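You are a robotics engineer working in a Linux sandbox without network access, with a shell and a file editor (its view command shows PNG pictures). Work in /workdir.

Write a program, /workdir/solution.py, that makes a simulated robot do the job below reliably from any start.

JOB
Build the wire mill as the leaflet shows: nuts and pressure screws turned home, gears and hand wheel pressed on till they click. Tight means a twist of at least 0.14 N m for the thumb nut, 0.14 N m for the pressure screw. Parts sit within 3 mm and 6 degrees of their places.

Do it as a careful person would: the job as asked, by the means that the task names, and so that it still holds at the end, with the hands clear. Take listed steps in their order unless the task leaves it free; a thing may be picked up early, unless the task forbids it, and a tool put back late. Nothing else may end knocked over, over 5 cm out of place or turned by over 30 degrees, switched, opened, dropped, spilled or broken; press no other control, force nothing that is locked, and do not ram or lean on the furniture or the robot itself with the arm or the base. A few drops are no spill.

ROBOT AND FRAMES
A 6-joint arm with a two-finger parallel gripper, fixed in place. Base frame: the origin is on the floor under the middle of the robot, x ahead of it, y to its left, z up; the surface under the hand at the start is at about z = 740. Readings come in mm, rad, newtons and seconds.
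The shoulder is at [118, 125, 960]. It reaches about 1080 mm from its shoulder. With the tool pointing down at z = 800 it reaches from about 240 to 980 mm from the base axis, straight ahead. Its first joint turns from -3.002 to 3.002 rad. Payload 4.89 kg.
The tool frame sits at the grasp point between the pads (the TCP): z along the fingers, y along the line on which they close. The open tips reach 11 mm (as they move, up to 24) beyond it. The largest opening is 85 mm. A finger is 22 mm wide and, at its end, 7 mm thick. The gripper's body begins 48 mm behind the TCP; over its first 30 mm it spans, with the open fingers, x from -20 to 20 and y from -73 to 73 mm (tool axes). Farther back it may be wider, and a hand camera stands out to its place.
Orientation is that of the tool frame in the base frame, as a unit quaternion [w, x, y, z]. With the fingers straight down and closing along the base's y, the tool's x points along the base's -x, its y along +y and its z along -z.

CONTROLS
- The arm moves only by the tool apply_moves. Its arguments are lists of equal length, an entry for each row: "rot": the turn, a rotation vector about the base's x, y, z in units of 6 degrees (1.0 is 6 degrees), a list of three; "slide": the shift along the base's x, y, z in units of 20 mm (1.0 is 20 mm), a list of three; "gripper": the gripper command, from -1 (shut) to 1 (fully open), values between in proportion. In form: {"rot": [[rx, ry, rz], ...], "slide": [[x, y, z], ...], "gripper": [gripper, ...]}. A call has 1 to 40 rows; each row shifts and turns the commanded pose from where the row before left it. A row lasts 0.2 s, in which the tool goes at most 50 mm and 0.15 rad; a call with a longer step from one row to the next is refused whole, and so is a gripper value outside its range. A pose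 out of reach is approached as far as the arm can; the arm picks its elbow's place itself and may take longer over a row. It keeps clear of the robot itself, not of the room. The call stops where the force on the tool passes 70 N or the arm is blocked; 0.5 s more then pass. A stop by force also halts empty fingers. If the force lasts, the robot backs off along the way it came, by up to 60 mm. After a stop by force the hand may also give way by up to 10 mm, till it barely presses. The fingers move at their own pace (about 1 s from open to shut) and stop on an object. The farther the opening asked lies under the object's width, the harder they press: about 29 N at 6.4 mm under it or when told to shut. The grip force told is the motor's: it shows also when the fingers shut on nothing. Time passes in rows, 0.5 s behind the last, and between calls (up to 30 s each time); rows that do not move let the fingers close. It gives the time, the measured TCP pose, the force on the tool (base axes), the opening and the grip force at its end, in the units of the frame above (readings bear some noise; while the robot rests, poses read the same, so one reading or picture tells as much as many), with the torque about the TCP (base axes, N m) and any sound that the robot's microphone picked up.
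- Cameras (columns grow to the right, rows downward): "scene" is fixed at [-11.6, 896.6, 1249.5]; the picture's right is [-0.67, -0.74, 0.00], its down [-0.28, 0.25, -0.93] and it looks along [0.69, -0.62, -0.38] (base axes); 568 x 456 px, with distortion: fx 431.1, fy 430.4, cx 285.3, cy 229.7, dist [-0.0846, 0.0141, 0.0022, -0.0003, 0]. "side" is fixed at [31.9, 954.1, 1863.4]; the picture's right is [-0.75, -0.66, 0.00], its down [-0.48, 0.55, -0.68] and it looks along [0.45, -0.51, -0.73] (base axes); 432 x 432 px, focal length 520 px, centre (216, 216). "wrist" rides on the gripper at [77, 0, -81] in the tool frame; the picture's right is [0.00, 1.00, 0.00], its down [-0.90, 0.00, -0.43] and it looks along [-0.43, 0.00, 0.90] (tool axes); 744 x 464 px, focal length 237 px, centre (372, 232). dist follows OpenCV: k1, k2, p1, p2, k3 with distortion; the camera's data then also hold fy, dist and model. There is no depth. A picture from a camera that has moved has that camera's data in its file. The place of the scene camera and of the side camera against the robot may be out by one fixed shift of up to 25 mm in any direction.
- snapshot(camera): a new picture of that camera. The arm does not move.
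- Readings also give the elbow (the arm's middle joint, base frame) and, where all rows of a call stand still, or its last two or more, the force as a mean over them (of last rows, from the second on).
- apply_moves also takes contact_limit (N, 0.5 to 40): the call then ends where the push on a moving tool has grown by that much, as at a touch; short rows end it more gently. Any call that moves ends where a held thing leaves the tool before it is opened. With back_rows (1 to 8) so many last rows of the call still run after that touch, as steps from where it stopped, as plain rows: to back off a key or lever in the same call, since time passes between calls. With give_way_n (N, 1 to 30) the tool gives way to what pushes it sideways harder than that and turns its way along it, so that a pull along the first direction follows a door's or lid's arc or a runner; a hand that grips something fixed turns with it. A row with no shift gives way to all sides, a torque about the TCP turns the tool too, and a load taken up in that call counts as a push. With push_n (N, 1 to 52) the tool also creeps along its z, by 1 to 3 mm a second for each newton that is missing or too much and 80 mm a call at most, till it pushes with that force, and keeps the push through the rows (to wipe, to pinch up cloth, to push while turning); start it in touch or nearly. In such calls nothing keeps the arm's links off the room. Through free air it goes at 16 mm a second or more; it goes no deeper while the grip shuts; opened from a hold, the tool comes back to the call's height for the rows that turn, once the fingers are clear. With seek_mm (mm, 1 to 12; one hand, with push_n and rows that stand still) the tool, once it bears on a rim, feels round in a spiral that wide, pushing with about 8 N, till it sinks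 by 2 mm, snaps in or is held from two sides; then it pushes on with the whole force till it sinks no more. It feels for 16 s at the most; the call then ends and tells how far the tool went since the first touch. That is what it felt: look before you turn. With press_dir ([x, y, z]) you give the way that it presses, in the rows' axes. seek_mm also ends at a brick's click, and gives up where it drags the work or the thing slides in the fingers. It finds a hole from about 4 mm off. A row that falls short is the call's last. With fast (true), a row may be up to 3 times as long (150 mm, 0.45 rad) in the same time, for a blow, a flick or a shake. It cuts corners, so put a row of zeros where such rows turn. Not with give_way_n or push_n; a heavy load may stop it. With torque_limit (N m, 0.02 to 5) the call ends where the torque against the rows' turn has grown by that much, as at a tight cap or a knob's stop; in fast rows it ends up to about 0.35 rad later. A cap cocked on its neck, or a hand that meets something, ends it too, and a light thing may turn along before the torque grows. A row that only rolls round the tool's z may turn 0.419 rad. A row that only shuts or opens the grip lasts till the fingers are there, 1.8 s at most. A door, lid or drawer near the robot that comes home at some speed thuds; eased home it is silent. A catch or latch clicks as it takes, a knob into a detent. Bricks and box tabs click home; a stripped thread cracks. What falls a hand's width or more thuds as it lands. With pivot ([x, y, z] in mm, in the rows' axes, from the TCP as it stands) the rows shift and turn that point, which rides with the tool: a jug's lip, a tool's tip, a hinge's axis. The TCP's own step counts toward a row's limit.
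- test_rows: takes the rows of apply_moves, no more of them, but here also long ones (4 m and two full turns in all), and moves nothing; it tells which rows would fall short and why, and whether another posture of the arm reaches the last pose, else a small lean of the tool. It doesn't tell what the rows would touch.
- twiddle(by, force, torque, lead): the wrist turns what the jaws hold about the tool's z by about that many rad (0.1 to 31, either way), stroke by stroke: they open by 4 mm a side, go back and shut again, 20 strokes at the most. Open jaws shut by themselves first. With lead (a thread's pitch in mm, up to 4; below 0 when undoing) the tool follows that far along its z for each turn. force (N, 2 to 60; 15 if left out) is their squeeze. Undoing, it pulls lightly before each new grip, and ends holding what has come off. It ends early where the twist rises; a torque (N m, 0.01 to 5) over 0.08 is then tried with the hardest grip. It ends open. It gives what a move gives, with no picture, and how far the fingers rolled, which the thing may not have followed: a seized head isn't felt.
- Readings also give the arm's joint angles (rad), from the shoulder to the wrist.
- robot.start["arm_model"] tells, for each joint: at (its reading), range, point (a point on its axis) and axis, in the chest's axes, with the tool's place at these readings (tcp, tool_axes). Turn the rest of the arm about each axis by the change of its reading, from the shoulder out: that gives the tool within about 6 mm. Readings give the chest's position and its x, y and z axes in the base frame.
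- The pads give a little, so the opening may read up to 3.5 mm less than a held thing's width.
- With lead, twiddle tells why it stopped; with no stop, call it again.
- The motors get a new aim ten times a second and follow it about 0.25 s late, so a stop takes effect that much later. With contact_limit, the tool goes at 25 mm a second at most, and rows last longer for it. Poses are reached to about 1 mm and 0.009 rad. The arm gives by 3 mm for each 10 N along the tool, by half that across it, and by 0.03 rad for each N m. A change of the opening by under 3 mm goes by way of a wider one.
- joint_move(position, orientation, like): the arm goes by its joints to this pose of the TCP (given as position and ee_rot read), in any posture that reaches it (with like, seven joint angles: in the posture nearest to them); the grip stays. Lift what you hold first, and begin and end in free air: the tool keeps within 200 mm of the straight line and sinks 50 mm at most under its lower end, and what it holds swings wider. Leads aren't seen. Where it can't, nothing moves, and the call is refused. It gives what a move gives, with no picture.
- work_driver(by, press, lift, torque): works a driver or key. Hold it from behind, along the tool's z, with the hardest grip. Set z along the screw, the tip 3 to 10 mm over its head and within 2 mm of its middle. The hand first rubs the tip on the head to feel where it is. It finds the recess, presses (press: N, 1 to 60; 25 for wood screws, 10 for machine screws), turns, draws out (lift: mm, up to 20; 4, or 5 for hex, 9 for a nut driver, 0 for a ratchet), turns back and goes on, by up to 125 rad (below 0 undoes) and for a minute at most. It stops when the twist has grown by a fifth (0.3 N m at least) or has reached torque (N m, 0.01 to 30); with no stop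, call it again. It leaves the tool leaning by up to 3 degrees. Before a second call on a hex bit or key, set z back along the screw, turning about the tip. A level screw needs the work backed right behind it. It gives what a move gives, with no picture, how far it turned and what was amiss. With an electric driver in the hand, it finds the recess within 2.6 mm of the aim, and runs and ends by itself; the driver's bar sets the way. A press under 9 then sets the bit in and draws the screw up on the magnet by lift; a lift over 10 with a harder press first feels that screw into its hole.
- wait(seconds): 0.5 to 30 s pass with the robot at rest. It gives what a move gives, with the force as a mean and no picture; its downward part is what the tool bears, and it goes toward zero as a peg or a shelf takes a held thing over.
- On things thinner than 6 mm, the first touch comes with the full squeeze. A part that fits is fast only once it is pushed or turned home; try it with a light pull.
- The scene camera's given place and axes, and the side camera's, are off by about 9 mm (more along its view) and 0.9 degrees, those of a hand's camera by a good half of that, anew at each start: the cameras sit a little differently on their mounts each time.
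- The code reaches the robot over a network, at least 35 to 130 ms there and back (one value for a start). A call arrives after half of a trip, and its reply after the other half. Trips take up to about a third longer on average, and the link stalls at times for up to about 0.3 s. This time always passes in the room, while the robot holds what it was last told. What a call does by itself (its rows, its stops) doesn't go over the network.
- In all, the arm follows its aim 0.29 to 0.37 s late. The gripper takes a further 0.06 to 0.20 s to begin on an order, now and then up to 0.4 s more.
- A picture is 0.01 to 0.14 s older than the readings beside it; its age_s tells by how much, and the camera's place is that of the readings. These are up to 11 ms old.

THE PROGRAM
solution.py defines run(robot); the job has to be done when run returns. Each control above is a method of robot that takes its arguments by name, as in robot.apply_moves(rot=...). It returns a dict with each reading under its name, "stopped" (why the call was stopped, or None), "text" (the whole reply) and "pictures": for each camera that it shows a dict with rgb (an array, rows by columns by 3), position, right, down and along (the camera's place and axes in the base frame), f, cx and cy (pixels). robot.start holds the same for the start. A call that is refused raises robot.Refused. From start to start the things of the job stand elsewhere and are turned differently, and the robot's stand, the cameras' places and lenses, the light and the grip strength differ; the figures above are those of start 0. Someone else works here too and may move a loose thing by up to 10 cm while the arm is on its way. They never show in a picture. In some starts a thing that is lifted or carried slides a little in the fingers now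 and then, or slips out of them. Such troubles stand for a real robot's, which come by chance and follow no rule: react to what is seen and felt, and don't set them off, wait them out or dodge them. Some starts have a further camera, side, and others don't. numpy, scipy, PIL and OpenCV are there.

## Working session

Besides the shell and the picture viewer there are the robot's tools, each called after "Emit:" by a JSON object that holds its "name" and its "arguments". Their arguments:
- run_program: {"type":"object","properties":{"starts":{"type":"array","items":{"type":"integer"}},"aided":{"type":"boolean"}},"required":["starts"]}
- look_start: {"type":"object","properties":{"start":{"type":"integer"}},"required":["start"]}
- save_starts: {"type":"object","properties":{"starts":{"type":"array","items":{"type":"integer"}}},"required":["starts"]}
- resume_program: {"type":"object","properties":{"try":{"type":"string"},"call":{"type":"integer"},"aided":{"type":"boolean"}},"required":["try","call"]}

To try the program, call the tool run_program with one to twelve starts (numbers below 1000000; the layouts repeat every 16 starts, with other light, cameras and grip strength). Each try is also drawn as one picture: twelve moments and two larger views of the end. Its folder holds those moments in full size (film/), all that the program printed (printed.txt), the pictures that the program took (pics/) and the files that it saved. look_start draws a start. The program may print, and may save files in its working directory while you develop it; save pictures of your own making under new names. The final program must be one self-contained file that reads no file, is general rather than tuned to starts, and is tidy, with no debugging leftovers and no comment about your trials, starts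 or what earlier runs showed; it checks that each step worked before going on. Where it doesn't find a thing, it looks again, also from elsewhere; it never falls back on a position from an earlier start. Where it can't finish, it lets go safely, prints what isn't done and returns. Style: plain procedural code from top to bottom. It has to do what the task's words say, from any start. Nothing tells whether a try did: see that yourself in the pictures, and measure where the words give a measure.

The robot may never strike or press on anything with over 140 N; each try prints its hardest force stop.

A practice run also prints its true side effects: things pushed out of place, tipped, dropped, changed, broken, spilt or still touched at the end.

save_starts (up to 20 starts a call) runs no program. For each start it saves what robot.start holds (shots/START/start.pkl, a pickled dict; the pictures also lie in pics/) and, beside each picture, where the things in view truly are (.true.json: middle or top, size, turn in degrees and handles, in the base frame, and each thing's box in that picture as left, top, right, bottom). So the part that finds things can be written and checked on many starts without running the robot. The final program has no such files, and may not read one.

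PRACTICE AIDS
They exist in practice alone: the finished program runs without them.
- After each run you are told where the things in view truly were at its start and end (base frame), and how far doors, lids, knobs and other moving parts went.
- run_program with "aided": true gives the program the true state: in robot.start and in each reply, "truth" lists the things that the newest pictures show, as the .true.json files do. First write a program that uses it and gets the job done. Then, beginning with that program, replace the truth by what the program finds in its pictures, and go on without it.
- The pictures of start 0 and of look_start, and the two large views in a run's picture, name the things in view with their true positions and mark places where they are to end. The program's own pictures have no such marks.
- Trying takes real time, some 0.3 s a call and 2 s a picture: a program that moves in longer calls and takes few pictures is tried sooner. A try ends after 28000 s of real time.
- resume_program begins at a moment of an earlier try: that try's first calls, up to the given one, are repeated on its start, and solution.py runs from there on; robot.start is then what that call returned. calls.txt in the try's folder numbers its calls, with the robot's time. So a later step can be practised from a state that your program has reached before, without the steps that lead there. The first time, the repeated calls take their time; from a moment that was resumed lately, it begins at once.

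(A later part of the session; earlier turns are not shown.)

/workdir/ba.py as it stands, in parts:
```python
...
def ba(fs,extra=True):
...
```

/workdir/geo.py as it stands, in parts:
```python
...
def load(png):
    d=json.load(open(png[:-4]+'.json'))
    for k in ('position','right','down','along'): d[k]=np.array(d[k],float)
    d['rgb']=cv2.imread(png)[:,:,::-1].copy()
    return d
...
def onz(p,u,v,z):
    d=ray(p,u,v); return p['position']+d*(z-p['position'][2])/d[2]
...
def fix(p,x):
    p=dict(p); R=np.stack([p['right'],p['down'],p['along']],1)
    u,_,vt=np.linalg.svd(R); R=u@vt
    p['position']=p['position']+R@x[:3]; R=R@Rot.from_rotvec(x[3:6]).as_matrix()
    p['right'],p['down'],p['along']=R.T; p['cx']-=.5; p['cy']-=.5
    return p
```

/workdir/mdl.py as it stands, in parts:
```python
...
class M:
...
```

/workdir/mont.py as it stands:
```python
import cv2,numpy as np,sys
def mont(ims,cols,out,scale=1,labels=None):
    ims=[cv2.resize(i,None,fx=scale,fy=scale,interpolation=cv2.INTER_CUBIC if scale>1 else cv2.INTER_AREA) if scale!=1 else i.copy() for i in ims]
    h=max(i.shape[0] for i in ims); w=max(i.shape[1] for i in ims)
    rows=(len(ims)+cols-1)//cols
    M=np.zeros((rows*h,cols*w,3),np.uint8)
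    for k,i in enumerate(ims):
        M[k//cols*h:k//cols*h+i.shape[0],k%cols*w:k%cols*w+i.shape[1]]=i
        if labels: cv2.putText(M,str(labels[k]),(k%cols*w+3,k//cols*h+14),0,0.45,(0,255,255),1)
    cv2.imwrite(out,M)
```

View /workdir/tmp/a.png

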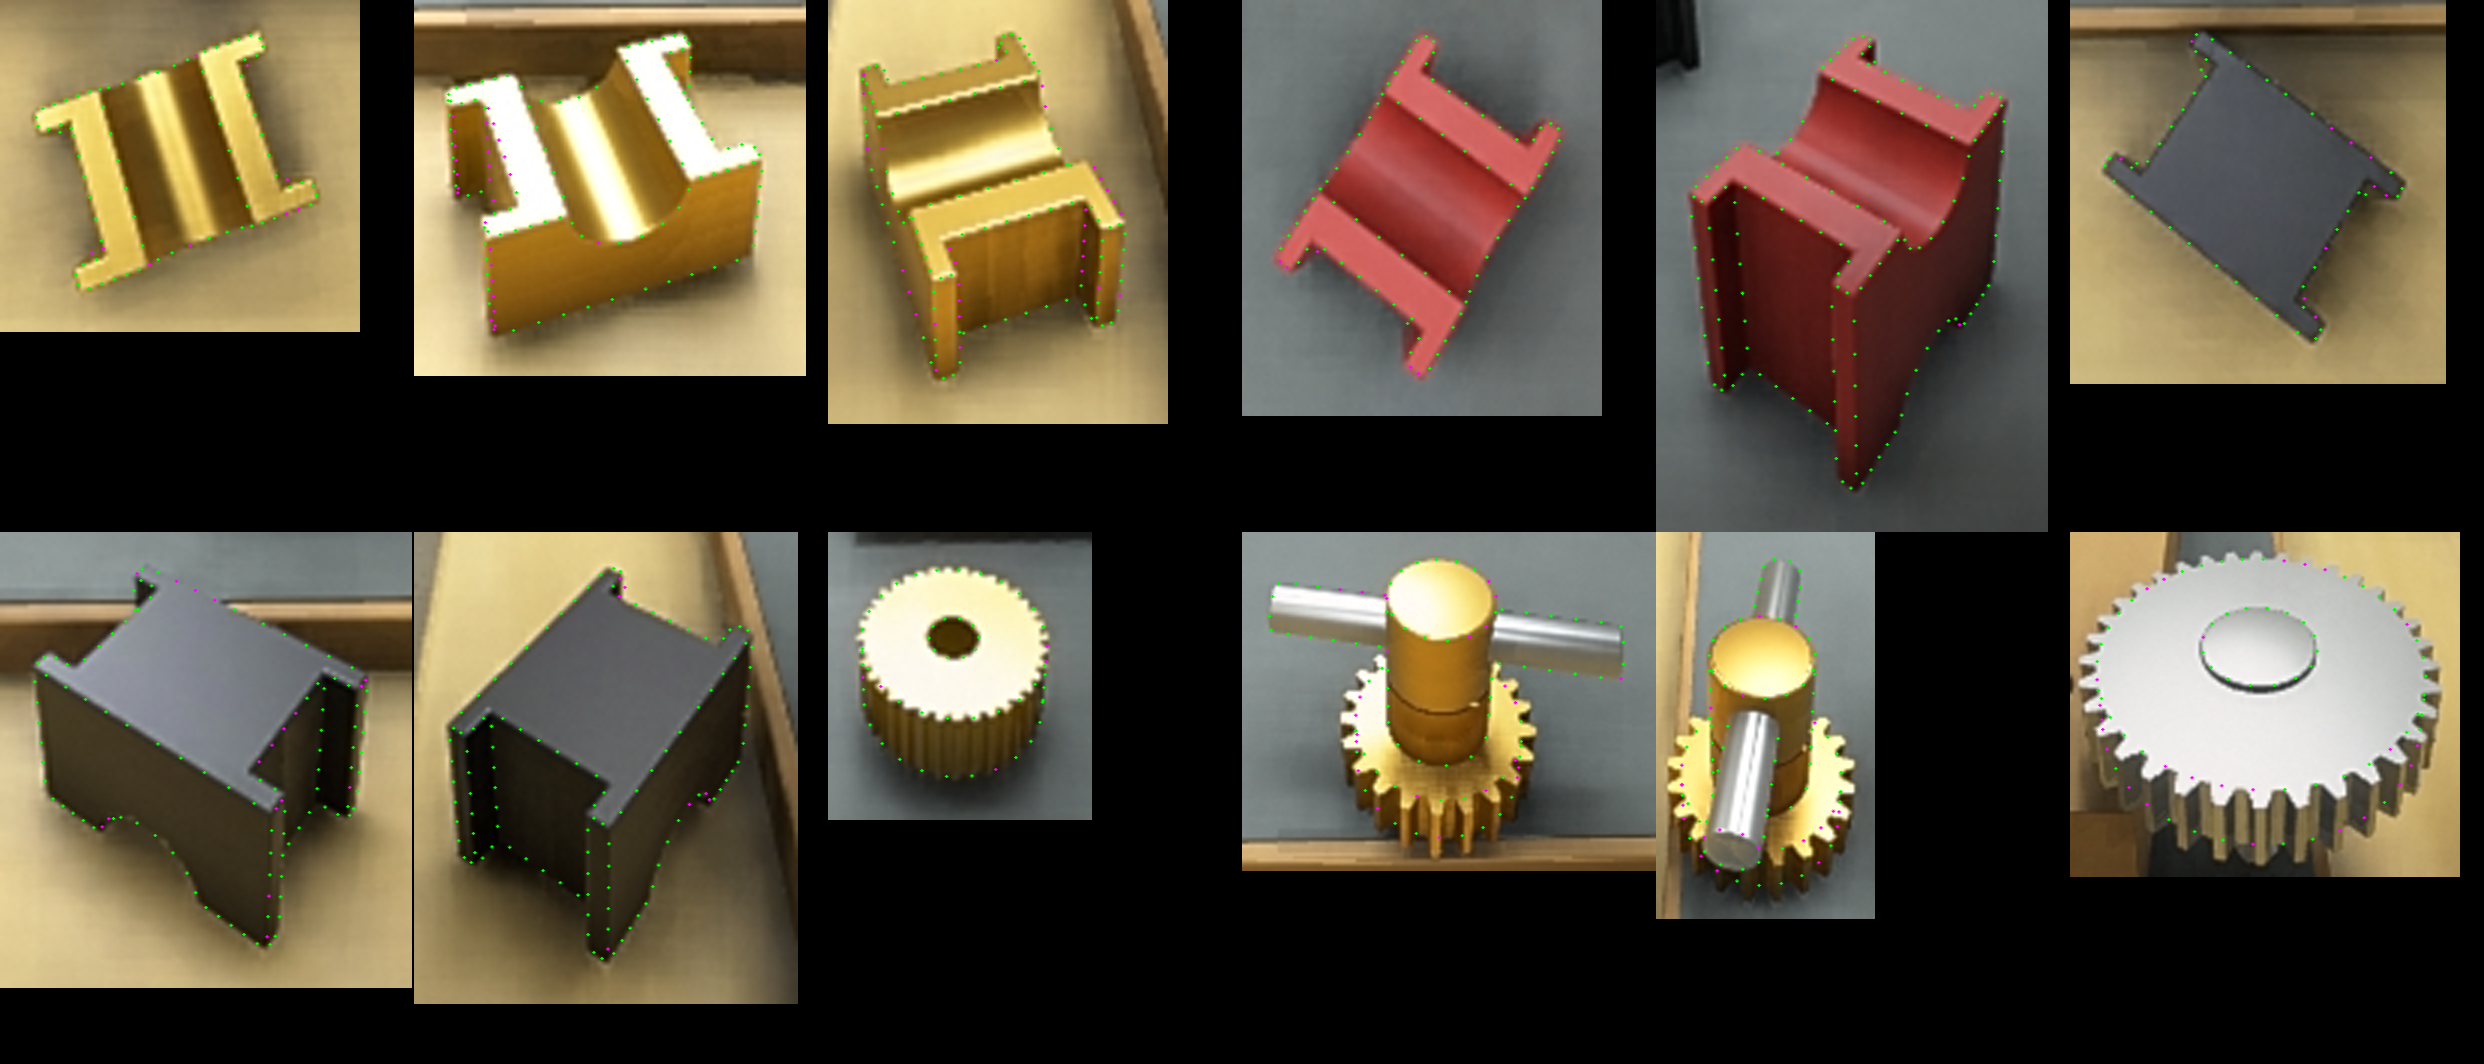

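View /workdir/tmp/b.png

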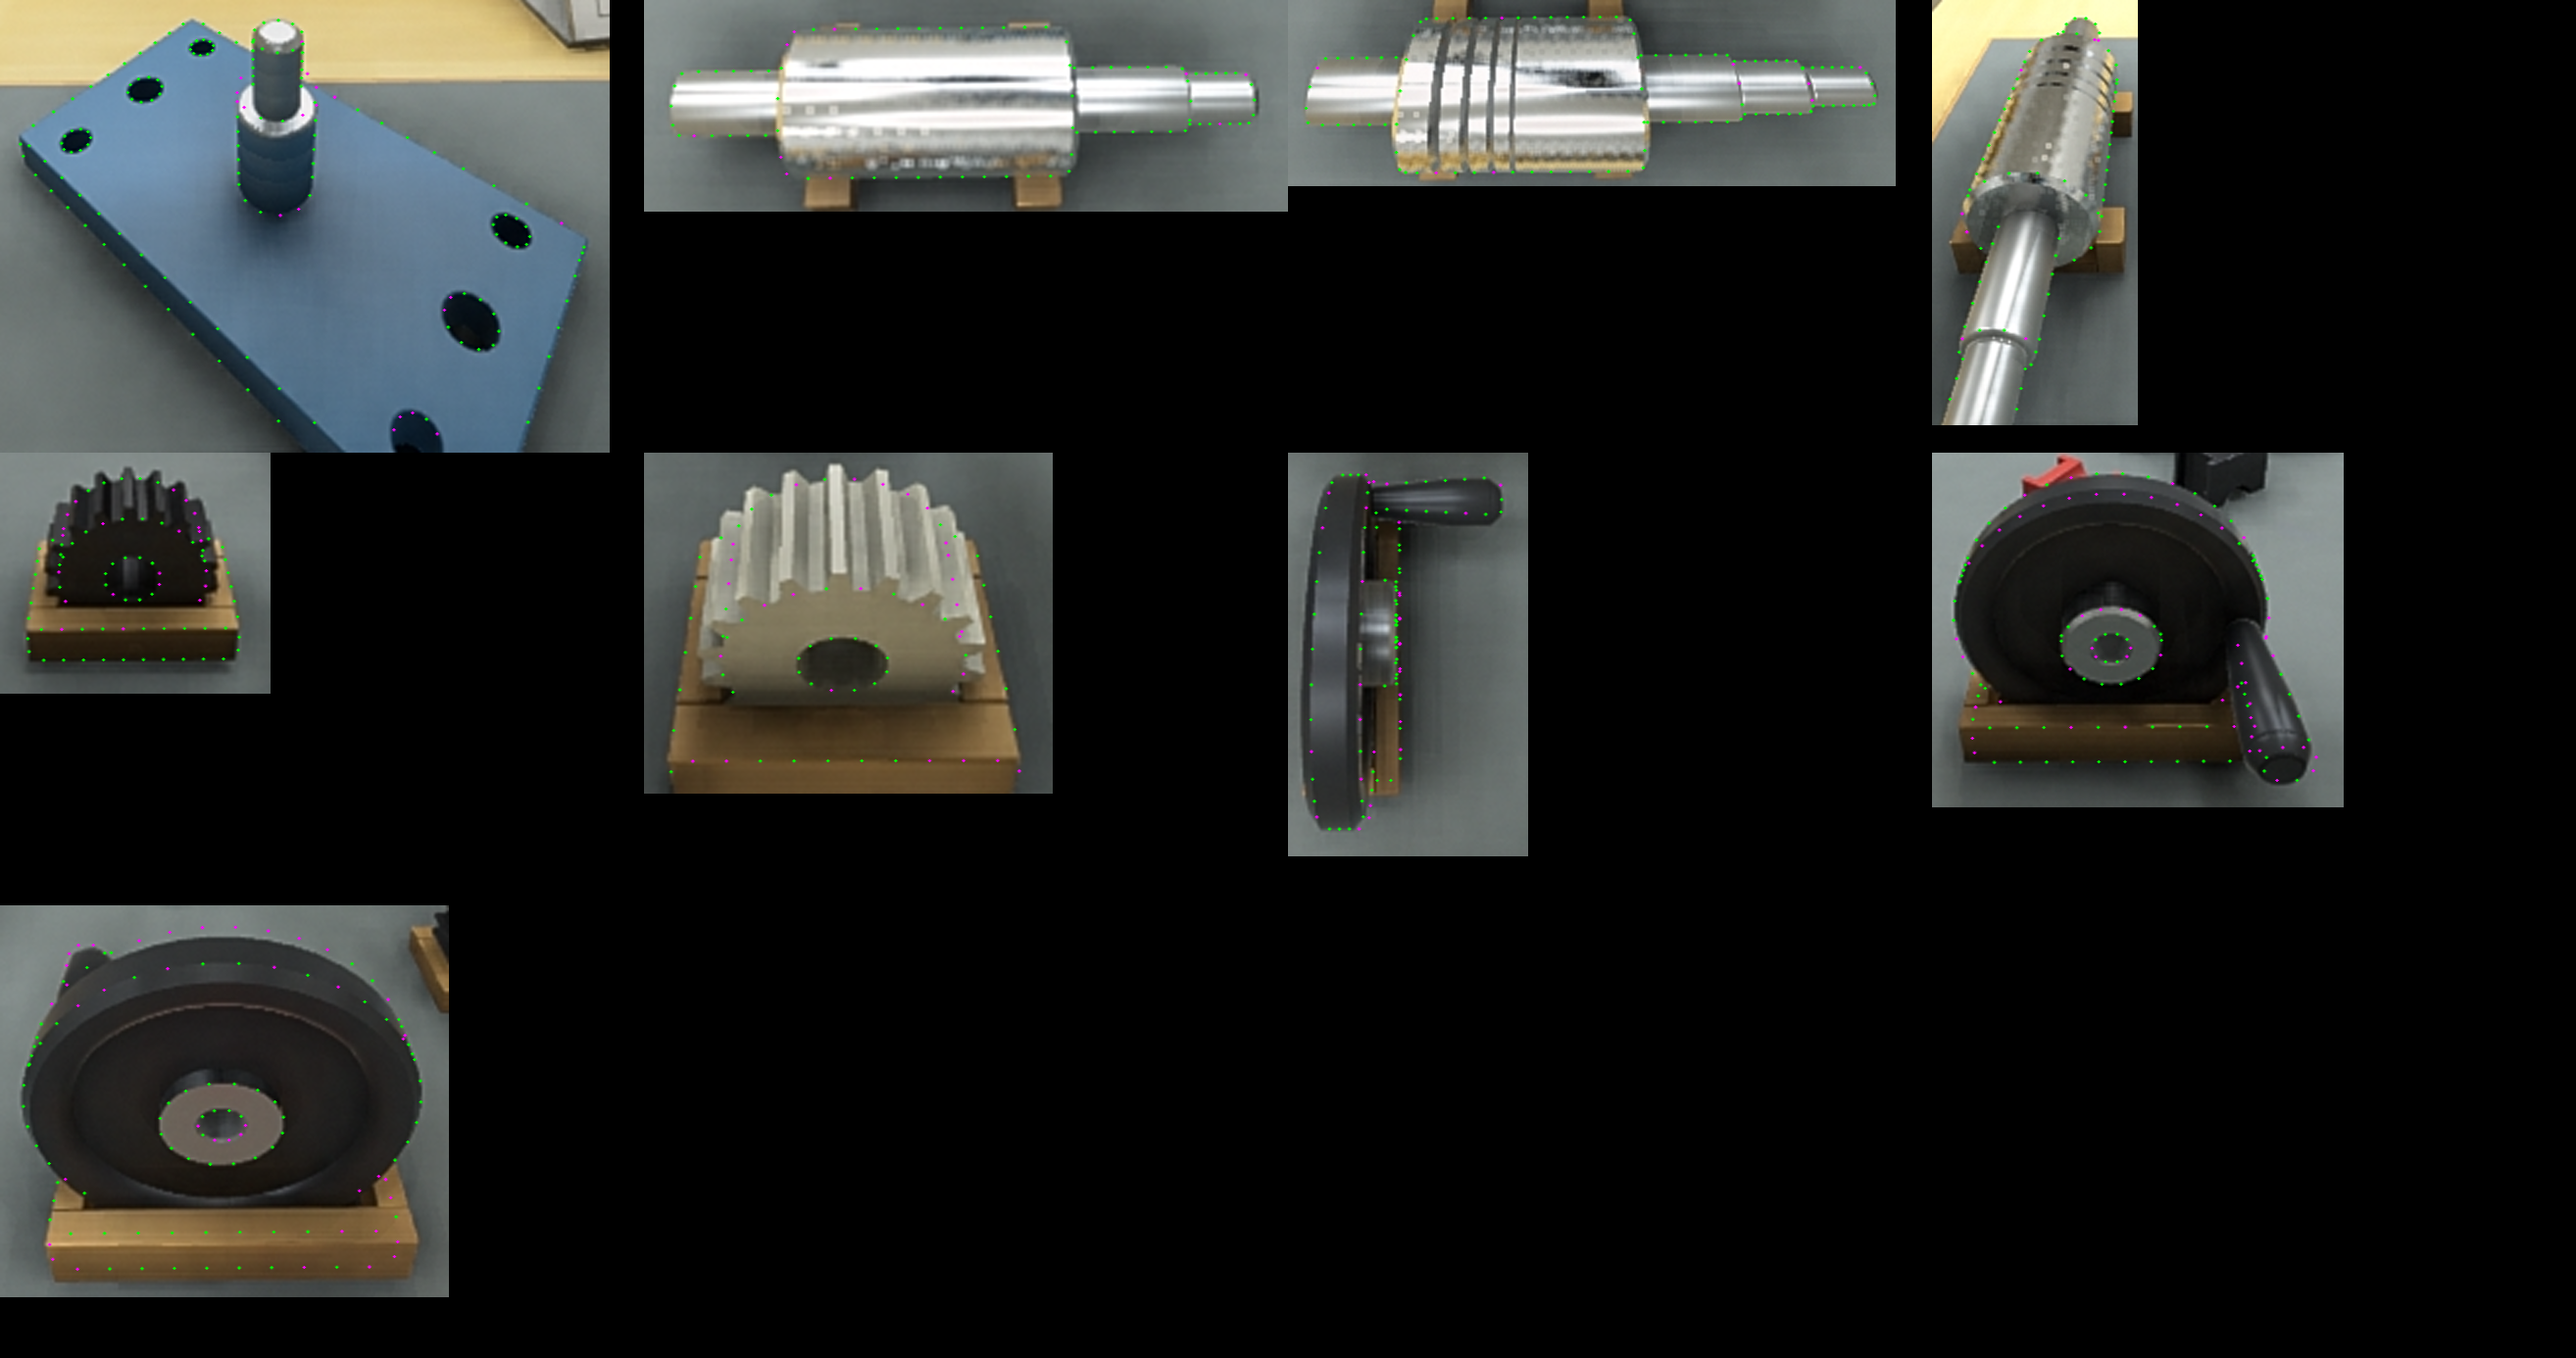

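```bash
cd /workdir
cat > xlib.py <<'EOF'
import numpy as np
from scipy.spatial.transform import Rotation as Rot
np.set_printoptions(precision=2,suppress=True,linewidth=160)
DOWN=np.diag([-1.,1,-1])
def Rz(a): return Rot.from_rotvec([0,0,np.radians(a)]).as_matrix()
def Ry(a): return Rot.from_rotvec([0,np.radians(a),0]).as_matrix()
def Rx(a): return Rot.from_rotvec([np.radians(a),0,0]).as_matrix()
def qR(q): return Rot.from_quat([q[1],q[2],q[3],q[0]]).as_matrix()
class A: pass
def took(r):
    A.r=r; A.p=np.array(r['position']); A.R=qR(r['ee_rot']); return r
def init(robot,g=None):
    A.robot=robot; took(robot.start); A.g=A.r['finger_gap'] if g is None else g
F0=np.array([670.9,349.9,752])
def extra():
    keys=('time_s','position','ee_rot','contact_force','ft_torque','finger_gap','grip_force','joint','elbow','chest')
    return ' | '.join(l for l in A.r['text'].split('\n') if l and not l.startswith(keys))
def show(tag=''):
    r=A.r
    print(tag,'t',r['time_s'],'p',A.p-F0,'F',r['contact_force'],'T',r['ft_torque'],'gap',r['finger_gap'],r['grip_force'],extra())
def rows(rs,**kw):
    for i in range(0,len(rs),40):
        c=rs[i:i+40]
        took(A.robot.apply_moves(slide=[(np.array(x[0])/20).tolist() for x in c],rot=[(np.array(x[1])/np.radians(6)).tolist() for x in c],gripper=[float(np.clip(A.g/42.5-1,-1,1))]*len(c),**kw))
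        if A.r['stopped']: break
    return A.r
Z=np.zeros(3)
def go(p=None,R=None,g=None,step=35,rstep=0.13,hold=0,**kw):
    p=A.p if p is None else np.array(p,float); R=A.R if R is None else R
    if g is not None: A.g=g
    d=p-A.p; rv=Rot.from_matrix(R@A.R.T).as_rotvec()
    n=int(max(1,np.ceil(np.linalg.norm(d)/step),np.ceil(np.linalg.norm(rv)/rstep)))
    return rows([(d/n,rv/n)]*n+[(Z,Z)]*hold,**kw)
def fine(p,R,tol=.5,n=6):
    for i in range(n):
        if np.linalg.norm(A.p-p)<tol: break
        go(p,R)
def grip(g):
    A.g=g; return rows([(Z,Z)])
def snap(c='wrist'):
    r=A.robot.snapshot(camera=c); return r['pictures'][c]
def yawof(R): return np.degrees(np.arctan2(-R[0,1],R[1,1]))
def safe(p,R,ztop=950,g=None):
    if A.p[2]<ztop-3: go([A.p[0],A.p[1],ztop])
    y0=yawof(A.R); y1=yawof(R)
    if abs(y1-y0)>170: go(R=Rz((y0+y1)/2)@DOWN)
    go([p[0],p[1],max(ztop,p[2])],R,g=g); go(p,R)
    if np.linalg.norm(p-A.p)>5: print('SHORT',extra())
def tip(g): return 11+np.sqrt(57.1**2-(37.5-(85-g)/2)**2)-43.04
EOF
cat > solution.py <<'EOF'
import sys,os,time
sys.path.insert(0,'/workdir')
from xlib import *
def run(robot):
    init(robot)
    p=F0+[-140,60,60]
    safe(p,DOWN)
    for name,n,L,kw in [('1x.05',1,.05,{}),('10x.1',10,.1,{}),('1x4 cl',1,4,dict(contact_limit=5)),('8x.5 cl',8,.5,dict(contact_limit=5))]:
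        E=[]
        for i in range(10):
            q=A.p.copy(); d=np.array([0,0,L*(-1)**i]); rows([(d,Z)]*n,**kw); E.append(A.p-q-d*n)
        print(name,np.std(E,0),A.r['time_s'])
    for g in (85,60,40,23,10,0):
        go(p,DOWN); grip(g); snap(); show(g)
        go(F0+[-140,60,tip(g)+6],DOWN); go(A.p-[0,0,12],step=1,contact_limit=3,hold=2); show(f'touch {tip(g):.1f}')
    # bearing
    c=np.array([451.1,510.9,740]); R=Rz(-162.45+90)@DOWN
    t=c+[0,0,4+tip(23)]
    safe(t+[0,0,25],R,g=40); go(t,R); fine(t,R); snap(); grip(0); show('grip'); snap()
    rel=A.R.T@(c-A.p); print('rel',rel)
    safe(F0+[0,42,114]-DOWN@rel,DOWN); snap(); snap('scene')
    t=F0+[0,42,113]-DOWN@rel; fine(t,DOWN,.4); show('hover')
    go(t-[0,0,10],DOWN,step=10,contact_limit=4,hold=2); show('down'); snap()
    if A.p[2]>t[2]-8:
        rows([(Z,Z)]*3,push_n=8,seek_mm=3); show('seek'); snap()
    go([t[0],t[1],t[2]-75],DOWN,step=3,contact_limit=8,hold=2); show('deep'); snap(); snap('scene')
    go(A.p+[0,0,4]); grip(33); show('rel'); snap()
    go(A.p+[0,0,80]); snap()
EOF
```

```text
(no output)
```

Emit:
{"name": "run_program", "arguments": {"starts": [2], "aided": true}}

```text
start 2: the program ran to its end; ended at 151 s after 104 calls; force stops 0; side effects: none; picture: runs/007_start2/film.png
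truly, at the start (base frame, mm): bronze bearing middle [451.0, 511.0, 748.0], turned -162.0 degrees; bronze bearing middle [735.0, 176.0, 760.0], turned -74.0 degrees; red spring block middle [598.0, 199.0, 768.0], turned -125.0 degrees; red spring block middle [686.0, -72.0, 756.0], turned 177.0 degrees; black pressure block middle [455.0, 79.0, 751.0], turned -36.0 degrees; black pressure block middle [657.0, 246.0, 763.0], turned -56.0 degrees; grooved roll middle [526.0, 607.0, 772.0], turned 0.0 degrees; plain roll middle [596.0, 617.0, 772.0], turned 0.0 degrees; top plate middle [733.0, 615.0, 777.0], turned -131.0 degrees; brass pinion middle [493.0, 201.0, 771.0], turned 169.0 degrees; black steel gear middle [521.0, 65.0, 767.0], turned 0.0 degrees; white nylon gear middle [521.0, 5.0, 767.0], turned 0.0 degrees; hand wheel middle [608.0, 113.0, 788.0], turned 180.0 degrees; thumb nut middle [584.0, 402.0, 759.0], turned -115.0 degrees; pressure screw middle [763.0, 4.0, 775.0], turned -53.0 degrees; thumb nut middle [735.0, 509.0, 759.0], turned 71.0 degrees
truly, at the end (base frame, mm): bronze bearing middle [671.0, 392.0, 794.0], turned -90.0 degrees; bronze bearing middle [735.0, 176.0, 760.0], turned -74.0 degrees; red spring block middle [598.0, 199.0, 768.0], turned -125.0 degrees; red spring block middle [686.0, -72.0, 756.0], turned 177.0 degrees; black pressure block middle [455.0, 79.0, 751.0], turned -36.0 degrees; black pressure block middle [657.0, 246.0, 763.0], turned -56.0 degrees; grooved roll middle [526.0, 607.0, 772.0], turned 0.0 degrees; plain roll middle [596.0, 617.0, 772.0], turned 0.0 degrees; top plate middle [733.0, 615.0, 777.0], turned -131.0 degrees; brass pinion middle [493.0, 201.0, 771.0], turned 169.0 degrees; black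 steel gear middle [521.0, 65.0, 767.0], turned 0.0 degrees; white nylon gear middle [521.0, 5.0, 767.0], turned 0.0 degrees; hand wheel middle [608.0, 113.0, 788.0], turned 180.0 degrees; thumb nut middle [584.0, 402.0, 759.0], turned -114.0 degrees; pressure screw middle [763.0, 4.0, 775.0], turned -53.0 degrees; thumb nut middle [735.0, 509.0, 759.0], turned 71.0 degrees
 0.17]
touch 23.1 t 89.2 p [-138.8   59.1   22.3] F [0.3, -0.7, -0.2] T [-0.01, 0.04, -0.01] gap 40.6 0.2 stopped in row 9: the force on the tool changed by as much as was asked; the commanded pose now lies on the row's line, as far along as the tool got
23 t 91.3 p [-142.    60.4   60. ] F [-0.2, -0.7, -0.6] T [0.01, 0.0, -0.04] gap 23.1 0.0 mean force: [-0.06, -0.24, 0.02]
touch 24.7 t 94.9 p [-139.6   60.1   23.9] F [0.1, -0.3, 0.0] T [0.02, -0.03, 0.01] gap 23.1 0.1 stopped in row 10: the force on the tool changed by as much as was asked; the commanded pose now lies on the row's line, as far along as the tool got
10 t 97.3 p [-139.5   60.    60.5] F [0.2, 0.7, -0.3] T [0.02, 0.0, 0.01] gap 10.4 0.0 mean force: [0.14, -0.18, -0.09]
touch 25.1 t 100.8 p [-140.4   58.9   24.3] F [-0.4, 0.9, 0.2] T [-0.03, 0.01, 0.02] gap 10.4 0.1 stopped in row 10: the force on the tool changed by as much as was asked; the commanded pose now lies on the row's line, as far along as the tool got
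0 t 103.2 p [-139.1   58.6   60. ] F [0.2, 0.5, -0.1] T [0.0, 0.03, 0.04] gap 0.0 27.2 mean force: [0.03, 0.12, -0.02]
touch 24.8 t 106.7 p [-139.7   61.5   23.8] F [-0.8, -0.2, 0.3] T [-0.02, -0.01, -0.02] gap 0.0 26.9 stopped in row 10: the force on the tool changed by as much as was asked; the commanded pose now lies on the row's line, as far along as the tool got
grip t 121.3 p [-213.6  162.9   23.1] F [28.4, 7.3, 52.0] T [-0.04, -1.63, 0.2] gap 22.9 36.5 mean force: [24.55, 6.35, 51.11]
rel [ 0.21 -7.17 34.97]
hover t 128.8 p [  0.1  49.2 147.8] F [0.7, -0.5, -0.1] T [-0.03, 0.01, 0.0] gap 22.9 37.0 
down t 129.9 p [  0.4  49.  145.2] F [0.1, 0.0, 0.0] T [-0.03, 0.04, -0.02] gap 22.9 36.9 stopped in row 2: the force on the tool changed by as much as was asked; the commanded pose now lies on the row's line, as far along as the tool got
seek t 145.9 p [ 0.1 41.9 67.9] F [-1.3, 0.1, 0.9] T [-0.02, 0.03, -0.01] gap 22.9 36.9 mean force: [0.04, -0.36, 4.06] | the tool went since the first touch: [-0.2, -7.0, -77.3] | stopped in row 3: it sank and bears again, or is held from two sides; the commanded pose is now the measured one
deep t 147.3 p [ 0.6 42.8 68.5] F [-0.1, -0.7, -1.7] T [-0.01, -0.04, -0.01] gap 22.9 36.2 stopped in row 4: the force on the tool changed by as much as was asked; the commanded pose now lies on the row's line, as far along as the tool got
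rel t 149.6 p [ 0.5 42.6 72.4] F [0.6, 0.1, -0.5] T [-0.01, -0.01, -0.03] gap 33.4 0.0 mean force: [-0.18, -0.19, -0.08]
```

```bash
cd /workdir; head -12 runs/007_start2/printed.txt | cut -c1-150; python3 -c "
from mont import *; import glob
fs=sorted(glob.glob('runs/007_start2/pics/*_wrist.png'))[1:]
print(len(fs))
ss=sorted(glob.glob('runs/007_start2/pics/*_scene.png'))[1:]
mont([cv2.imread(fs[k])[150:464,172:572] for k in (1,3,6,8,11,13)]+[cv2.resize(cv2.imread(s)[90:300,100:368],(400,314),interpolation=cv2.INTER_CUBIC) for s in ss],4,'tmp/a.png',1)"
```

```text
1x.05 [0.36 0.5  0.36] 13.1
10x.1 [0.74 0.86 0.76] 40.1
1x4 cl [0.51 0.55 0.52] 49.0
8x.5 cl [0.68 0.73 0.76] 72.0
85 t 73.8 p [-140.5   60.8   59.1] F [0.2, 0.1, -0.8] T [-0.03, -0.01, -0.01] gap 85.3 0.1 mean force: [-0.29, 0.14, -0.08]
touch 11.0 t 77.4 p [-139.6   59.1   10.8] F [0.3, -0.2, 0.4] T [-0.01, 0.01, 0.02] gap 85.3 0.1 stopped in row 10: the force on the tool changed by a
60 t 79.8 p [-137.9   61.    60.9] F [-0.4, -0.3, -0.4] T [0.02, 0.0, 0.02] gap 60.3 0.0 mean force: [-0.09, -0.38, -0.15]
touch 19.3 t 83.3 p [-141.6   58.9   18.8] F [-0.5, 0.0, 0.0] T [0.03, 0.02, 0.01] gap 60.3 0.1 stopped in row 9: the force on the tool changed by as 
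40 t 85.9 p [-140.2   60.8   58.8] F [0.4, 0.6, -0.3] T [0.01, -0.01, 0.0] gap 40.6 0.0 mean force: [-0.09, -0.01, 0.17]
touch 23.1 t 89.2 p [-138.8   59.1   22.3] F [0.3, -0.7, -0.2] T [-0.01, 0.04, -0.01] gap 40.6 0.2 stopped in row 9: the force on the tool changed by 
23 t 91.3 p [-142.    60.4   60. ] F [-0.2, -0.7, -0.6] T [0.01, 0.0, -0.04] gap 23.1 0.0 mean force: [-0.06, -0.24, 0.02]
touch 24.7 t 94.9 p [-139.6   60.1   23.9] F [0.1, -0.3, 0.0] T [0.02, -0.03, 0.01] gap 23.1 0.1 stopped in row 10: the force on the tool changed by a
14
```

View /workdir/tmp/a.png

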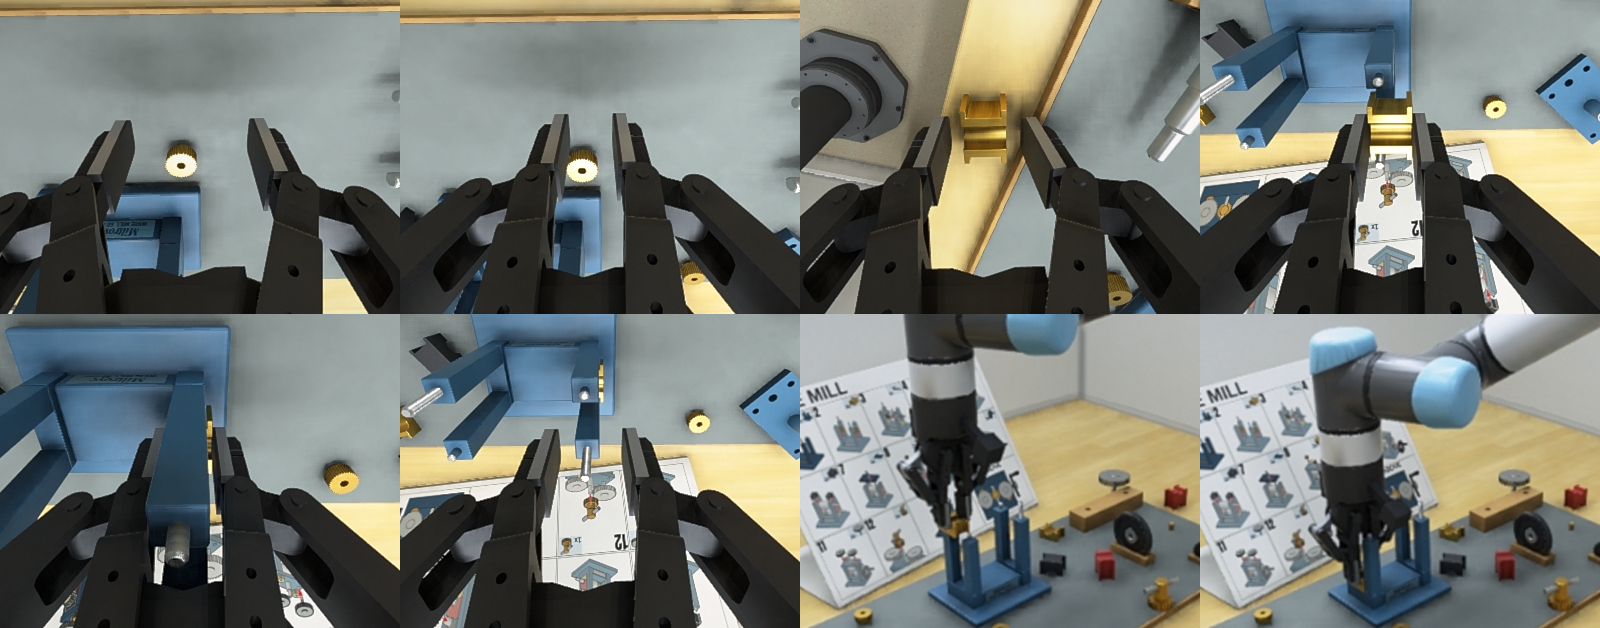

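```bash
cd /workdir
python3 -c "
from geo import *
w=fix(load('shots/2/pics/000_wrist.png'),np.load('tmp/cal2.npy'));print(onz(w,198.5,187.3,786))"
cat > solution.py <<'EOF'
import sys,os,time
sys.path.insert(0,'/workdir')
from xlib import *
def pick(c,yaw,w,zt,op=9,R=None):
    R=Rz(yaw)@DOWN if R is None else R; c=np.array(c,float)
    t=c+[0,0,zt]-R[:,2]*(tip(w)-.6)
    safe(t-R[:,2]*25,R,g=min(85,w+op),ztop=990); go(t,R,step=10); fine(t,R); rel=A.R.T@(c-A.p); rel[1]=0; grip(0); show('grip')
    go(A.p+[0,0,30],step=10)
    return rel
def put(tag,c,R,rel,w,depth,entry,op=8):
    t=F0+c+[0,0,entry+3]-R@rel
    safe(t+[0,0,10],R,ztop=990); go(t,R); fine(t,R,.6); snap()
    go(t-[0,0,10],R,step=10,contact_limit=4,hold=2); show(tag+' down')
    if A.p[2]>t[2]-8:
        rows([(Z,Z)]*3,push_n=8,seek_mm=3); show('seek')
    e=F0+c+[0,0,depth]-R@rel
    if A.p[2]>e[2]+1: go(e-[0,0,3],R,step=5,contact_limit=8,hold=2); show('deep')
    print('   short by',A.p-e)
    grip(w+op); go(A.p+[0,0,80]); snap()
def run(robot):
    init(robot)
    rel=pick([451.1,510.9,740],-72.45,23,7,6); put('b1',np.array([0,42,0]),DOWN,rel,23,33.5,110.4)
    rel=pick([735,176,752],16,23,4); put('b2',np.array([0,-42,0]),DOWN,rel,23,33.5,110.4)
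    rel=pick([525.9,624.9,771.4],90,32,-7); put('roll',np.array([0,0,0]),Rz(90)@DOWN,rel,32,50.3,117)
    rel=pick([597.9,198.9,752],-35.2,23,16); put('r1',np.array([0,42,0]),DOWN,rel,23,50.3,110.4)
    rel=pick([686,-72,740],87,23,16); put('r2',np.array([0,-42,0]),DOWN,rel,23,50.3,110.4)
    rel=pick([596,625.1,771.4],90,32,-7); put('roll',np.array([0,0,0]),Rz(90)@DOWN,rel,32,83.3,117)
    rel=pick([455,79,740],54,23,13); put('k1',np.array([0,42,0]),DOWN,rel,23,83.3,110.4)
    rel=pick([657,246,752],34,23,8); put('k2',np.array([0,-42,0]),DOWN,rel,23,83.3,110.4)
    rel=pick([732.9,615,752],49.44,58,1.5); put('plate',np.array([0,0,0]),Rz(90)@DOWN,rel,58,110.4,136)
    snap('scene')
EOF
```

```text
[539.81090852 -59.69198569 786.        ]
```

Emit:
{"name": "run_program", "arguments": {"starts": [2], "aided": true}}

```text
start 2: the program ran to its end; ended at 287 s after 211 calls; force stops 0; side effects: none; picture: runs/008_start2/film.png
truly, at the start (base frame, mm): bronze bearing middle [451.0, 511.0, 748.0], turned -162.0 degrees; bronze bearing middle [735.0, 176.0, 760.0], turned -74.0 degrees; red spring block middle [598.0, 199.0, 768.0], turned -125.0 degrees; red spring block middle [686.0, -72.0, 756.0], turned 177.0 degrees; black pressure block middle [455.0, 79.0, 751.0], turned -36.0 degrees; black pressure block middle [657.0, 246.0, 763.0], turned -56.0 degrees; grooved roll middle [526.0, 607.0, 772.0], turned 0.0 degrees; plain roll middle [596.0, 617.0, 772.0], turned 0.0 degrees; top plate middle [733.0, 615.0, 777.0], turned -131.0 degrees; brass pinion middle [493.0, 201.0, 771.0], turned 169.0 degrees; black steel gear middle [521.0, 65.0, 767.0], turned 0.0 degrees; white nylon gear middle [521.0, 5.0, 767.0], turned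 0.0 degrees; hand wheel middle [608.0, 113.0, 788.0], turned 180.0 degrees; thumb nut middle [584.0, 402.0, 759.0], turned -115.0 degrees; pressure screw middle [763.0, 4.0, 775.0], turned -53.0 degrees; thumb nut middle [735.0, 509.0, 759.0], turned 71.0 degrees
truly, at the end (base frame, mm): bronze bearing middle [671.0, 392.0, 794.0], turned -90.0 degrees; bronze bearing middle [671.0, 308.0, 794.0], turned -90.0 degrees; red spring block middle [671.0, 392.0, 819.0], turned -90.0 degrees; red spring block middle [671.0, 308.0, 819.0], turned 90.0 degrees; black pressure block middle [671.0, 392.0, 847.0], turned -90.0 degrees; black pressure block middle [671.0, 308.0, 847.0], turned -90.0 degrees; grooved roll middle [671.0, 333.0, 803.0], turned 0.0 degrees; plain roll middle [671.0, 342.0, 836.0], turned 0.0 degrees; top plate middle [671.0, 351.0, 888.0], turned -90.0 degrees; brass pinion middle [493.0, 201.0, 771.0], turned 169.0 degrees; black steel gear middle [521.0, 65.0, 767.0], turned 0.0 degrees; white nylon gear middle [521.0, 5.0, 767.0], turned 0.0 degrees; hand wheel middle [608.0, 113.0, 788.0], turned 180.0 degrees; thumb nut middle [584.0, 402.0, 759.0], turned -115.0 degrees; pressure screw middle [763.0, 4.0, 775.0], turned -53.0 degrees; thumb nut middle [735.0, 509.0, 759.0], turned 71.0 degrees
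 the row's line, as far along as the tool got
   short by [0.18 0.   4.7 ]
grip t 169.3 p [-75.1 275.2  35.4] F [-0.8, 1.0, -0.4] T [0.02, -0.01, 0.05] gap 31.0 36.9 mean force: [0.2, 0.3, 0.05]
roll down t 181.2 p [  0.3   1.3 127.2] F [0.5, 1.1, -4.3] T [0.05, 0.01, 0.02] gap 31.0 36.5 mean force: [-0.04, 0.0, -4.61]
deep t 183.4 p [  0.5   1.4 104.5] F [0.4, 0.3, -1.9] T [-0.05, -0.02, 0.02] gap 31.0 36.5 stopped in row 8: the force on the tool changed by as much as was asked; the commanded pose now lies on the row's line, as far along as the tool got
   short by [0.5  1.23 4.4 ]
grip t 200.3 p [-215.7 -270.    25.3] F [-1.3, 0.7, 0.8] T [0.0, 0.03, 0.01] gap 23.0 36.4 mean force: [-0.11, 0.02, 0.21]
k1 down t 211.2 p [  0.5  41.5 140. ] F [0.5, 0.4, -1.8] T [0.02, -0.03, -0.03] gap 23.0 37.1 mean force: [0.17, 0.29, -0.99]
deep t 213.2 p [  0.6  41.7 123.5] F [-0.6, -0.5, 0.2] T [-0.02, -0.03, -0.01] gap 23.0 36.7 mean force: [-0.2, 0.41, 6.54] | stopped in row 7: the force on the tool changed by as much as was asked; the commanded pose now lies on the row's line, as far along as the tool got
   short by [-0.04 -0.3   3.09]
grip t 228.5 p [ -14.8 -103.3   32.5] F [0.0, -0.2, -0.4] T [-0.01, 0.02, 0.03] gap 22.7 36.9 mean force: [0.49, -0.3, 0.07]
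SHORT 
k2 down t 238.7 p [ -0.3 -42.2 140.4] F [0.5, 0.0, -0.9] T [0.02, -0.01, -0.01] gap 22.7 36.5 stopped in row 2: the force on the tool changed by as much as was asked; the commanded pose now lies on the row's line, as far along as the tool got
seek t 257.0 p [ -0.6 -42.1 123.5] F [3.9, -3.7, 8.2] T [0.05, -0.1, -0.08] gap 22.7 37.3 mean force: [-0.01, 0.26, 5.64] | the tool went since the first touch: [-0.7, 0.2, 0.0]
deep t 258.2 p [ -0.5 -42.2 123.4] F [0.0, -0.1, 0.7] T [0.03, 0.03, -0.01] gap 22.7 37.1 stopped in row 3: the force on the tool changed by as much as was asked; the commanded pose now lies on the row's line, as far along as the tool got
   short by [-0.07 -0.2   7.8 ]
grip t 271.3 p [ 62.2 265.1  20.6] F [-3.6, -1.9, 1.4] T [-0.17, -0.08, -0.13] gap 57.8 36.1 mean force: [-0.62, -0.58, 0.75]
plate down t 282.0 p [ -0.5   1.  149.8] F [2.1, -1.8, -5.3] T [-0.08, -0.02, 0.03] gap 57.8 36.3 mean force: [1.15, -1.77, -4.36]
deep t 283.7 p [ -0.5   2.  144.3] F [-4.8, -1.0, 14.0] T [-0.12, 0.42, -0.02] gap 30.4 6.6 stopped in row 5: the force on the tool changed by as much as was asked; the commanded pose now lies on the row's line, as far along as the tool got
   short by [-0.5   1.63 13.5 ]
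```

```bash
cd /workdir; cat > pr.sh <<'EOF'
#!/bin/bash
d=$(ls -d runs/* | tail -1); sed -e "s/the force on the tool changed by as much as was asked; the commanded pose now lies on the row's line, as far along as the tool got/CONTACT/" -e 's/ T \[[^]]*\]//' $d/printed.txt
EOF
chmod +x pr.sh; ./pr.sh | head -22 | cut -c1-190; python3 -c "
from mont import *; import glob
fs=sorted(glob.glob('runs/008_start2/pics/*_wrist.png'))[1:]
print(len(fs))
mont([cv2.imread(fs[k])[100:464,172:572] for k in (4,5,11,15,16,17)],3,'tmp/a.png',1)"
```

```text
grip t 12.8 p [-219.6  161.4   19.2] F [-0.2, -0.7, 0.1] gap 23.0 36.3 mean force: [0.06, -0.08, 0.18]
b1 down t 24.2 p [  0.   41.6 134.7] F [-1.9, 1.9, -0.5] gap 23.0 36.8 mean force: [-1.15, 0.79, -0.65]
deep t 28.0 p [ 0.2 42.4 65.2] F [-1.8, 0.4, -0.1] gap 23.0 36.5 stopped in row 16: CONTACT
   short by [0.64 0.4  0.5 ]
grip t 39.1 p [  63.9 -174.1   27.9] F [0.5, 0.5, 0.2] gap 22.7 36.3 mean force: [-0.15, -0.26, 0.12]
b2 down t 51.4 p [  0.5 -42.2 131.3] F [-0.9, 0.8, -0.3] gap 22.7 36.6 mean force: [-0.9, 0.79, -0.16]
deep t 55.2 p [ -0.2 -41.5  61.8] F [1.0, -0.6, 0.5] gap 22.7 37.2 mean force: [-1.36, -2.15, 4.85] | stopped in row 17: CONTACT
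   short by [-0.02  0.5   0.4 ]
grip t 72.4 p [-145.3  275.3   35.9] F [0.6, 0.3, -0.3] gap 31.0 36.8 mean force: [0.88, -0.2, 0.22]
roll down t 85.3 p [ -1.6   0.6 126.1] F [0.0, 1.1, -3.8] gap 31.0 36.2 mean force: [0.04, 0.0, -4.95]
deep t 88.9 p [ 0.8  1.  67. ] F [-0.3, 0.2, -2.6] gap 31.0 37.3 mean force: [-2.23, 0.75, 1.75] | stopped in row 15: CONTACT
   short by [0.8  0.72 0.4 ]
grip t 104.8 p [ -73.2 -150.5   40.1] F [0.4, 0.1, 0.4] gap 22.8 37.2 mean force: [0.01, -0.06, 0.14]
r1 down t 119.0 p [ -0.3  41.8 143.4] F [-0.1, 0.7, 0.3] gap 22.8 36.5 mean force: [-0.1, 1.28, 0.11]
deep t 122.2 p [-0.6 42.  91.1] F [0.6, 0.4, 1.2] gap 22.8 36.9 mean force: [-0.67, -0.23, 7.73] | stopped in row 14: CONTACT
   short by [-0.48  0.    0.7 ]
SHORT 
grip t 139.2 p [  15.5 -422.7   28.8] F [0.3, -0.2, 0.4] gap 23.0 36.9 mean force: [-0.11, -0.02, 0.27]
r2 down t 150.1 p [ -0.9 -41.9 144.1] F [0.2, -1.2, 0.3] gap 23.0 37.1 mean force: [-0.03, -0.27, -0.27]
deep t 153.2 p [ -0.6 -42.   95.7] F [0.5, 0.1, 0.9] gap 23.0 36.6 stopped in row 13: CONTACT
   short by [0.18 0.   4.7 ]
grip t 169.3 p [-75.1 275.2  35.4] F [-0.8, 1.0, -0.4] gap 31.0 36.9 mean force: [0.2, 0.3, 0.05]
18
```

View /workdir/tmp/a.png

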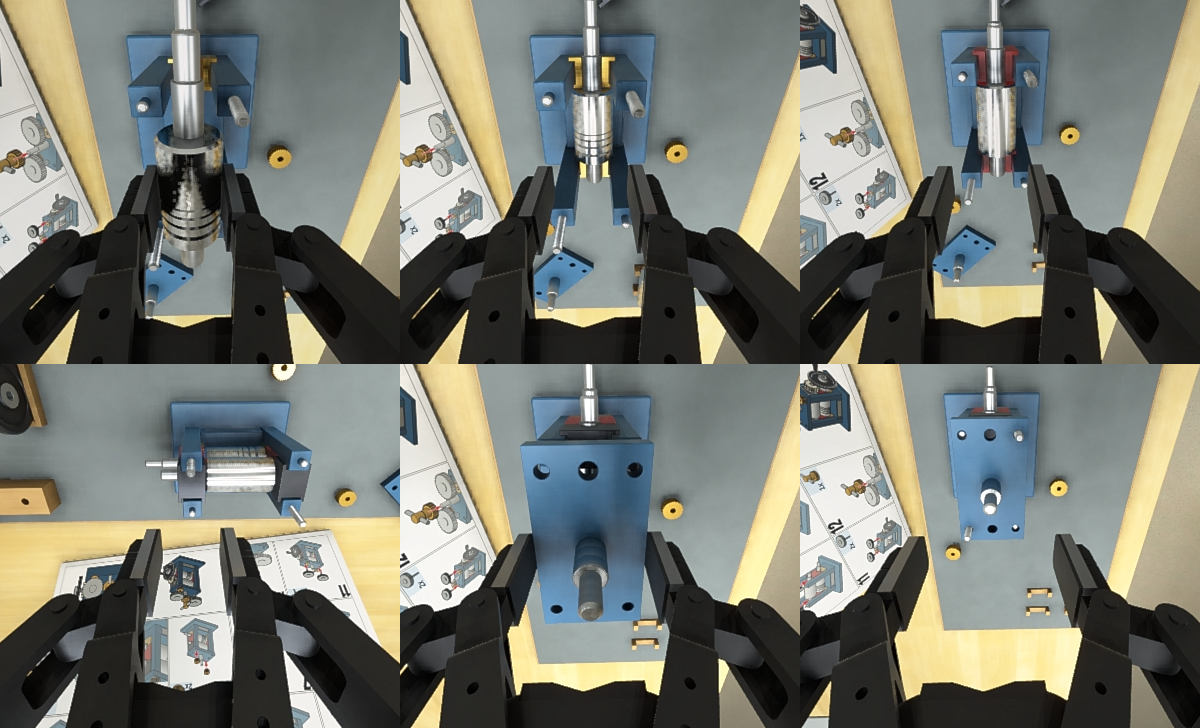

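```bash
cd /workdir
python3 - <<'EOF'
s=open('solution.py').read()
s=s[:s.index('def run')]
open('xl2.py','w').write(s)
EOF
cat > solution.py <<'EOF'
import sys,os,time
sys.path.insert(0,'/workdir')
from xl2 import *
def run(robot):
    r=robot.wait(seconds=.5); robot.start=r; init(robot)
    for c,s in (([584.1,401.7,752],1),([735,509,752],-1)):
        rel=pick(c,0,22,5)
        R=DOWN; t=F0+[21*s,42*s,139]-R@rel
        safe(t+[0,0,10],R,ztop=960); go(t,R); fine(t,R,.6); snap()
        go(t-[0,0,18],R,step=3,contact_limit=4,hold=2); show('down'); print('nut bottom',(A.p+R@rel-F0)); snap()
        if s==-1:
            rows([(Z,Z)]*3,push_n=8,seek_mm=3); show('seek'); print('nut bottom',(A.p+R@rel-F0))
        for i in range(5):
            took(robot.twiddle(by=15,lead=1,torque=.2)); show('tw'); print(yawof(A.R)); snap()
            if 'twist' in extra(): break
        A.g=A.r['finger_gap']; go(A.p+[0,0,50]); snap()
    snap('scene')
EOF
```

```text
(no output)
```

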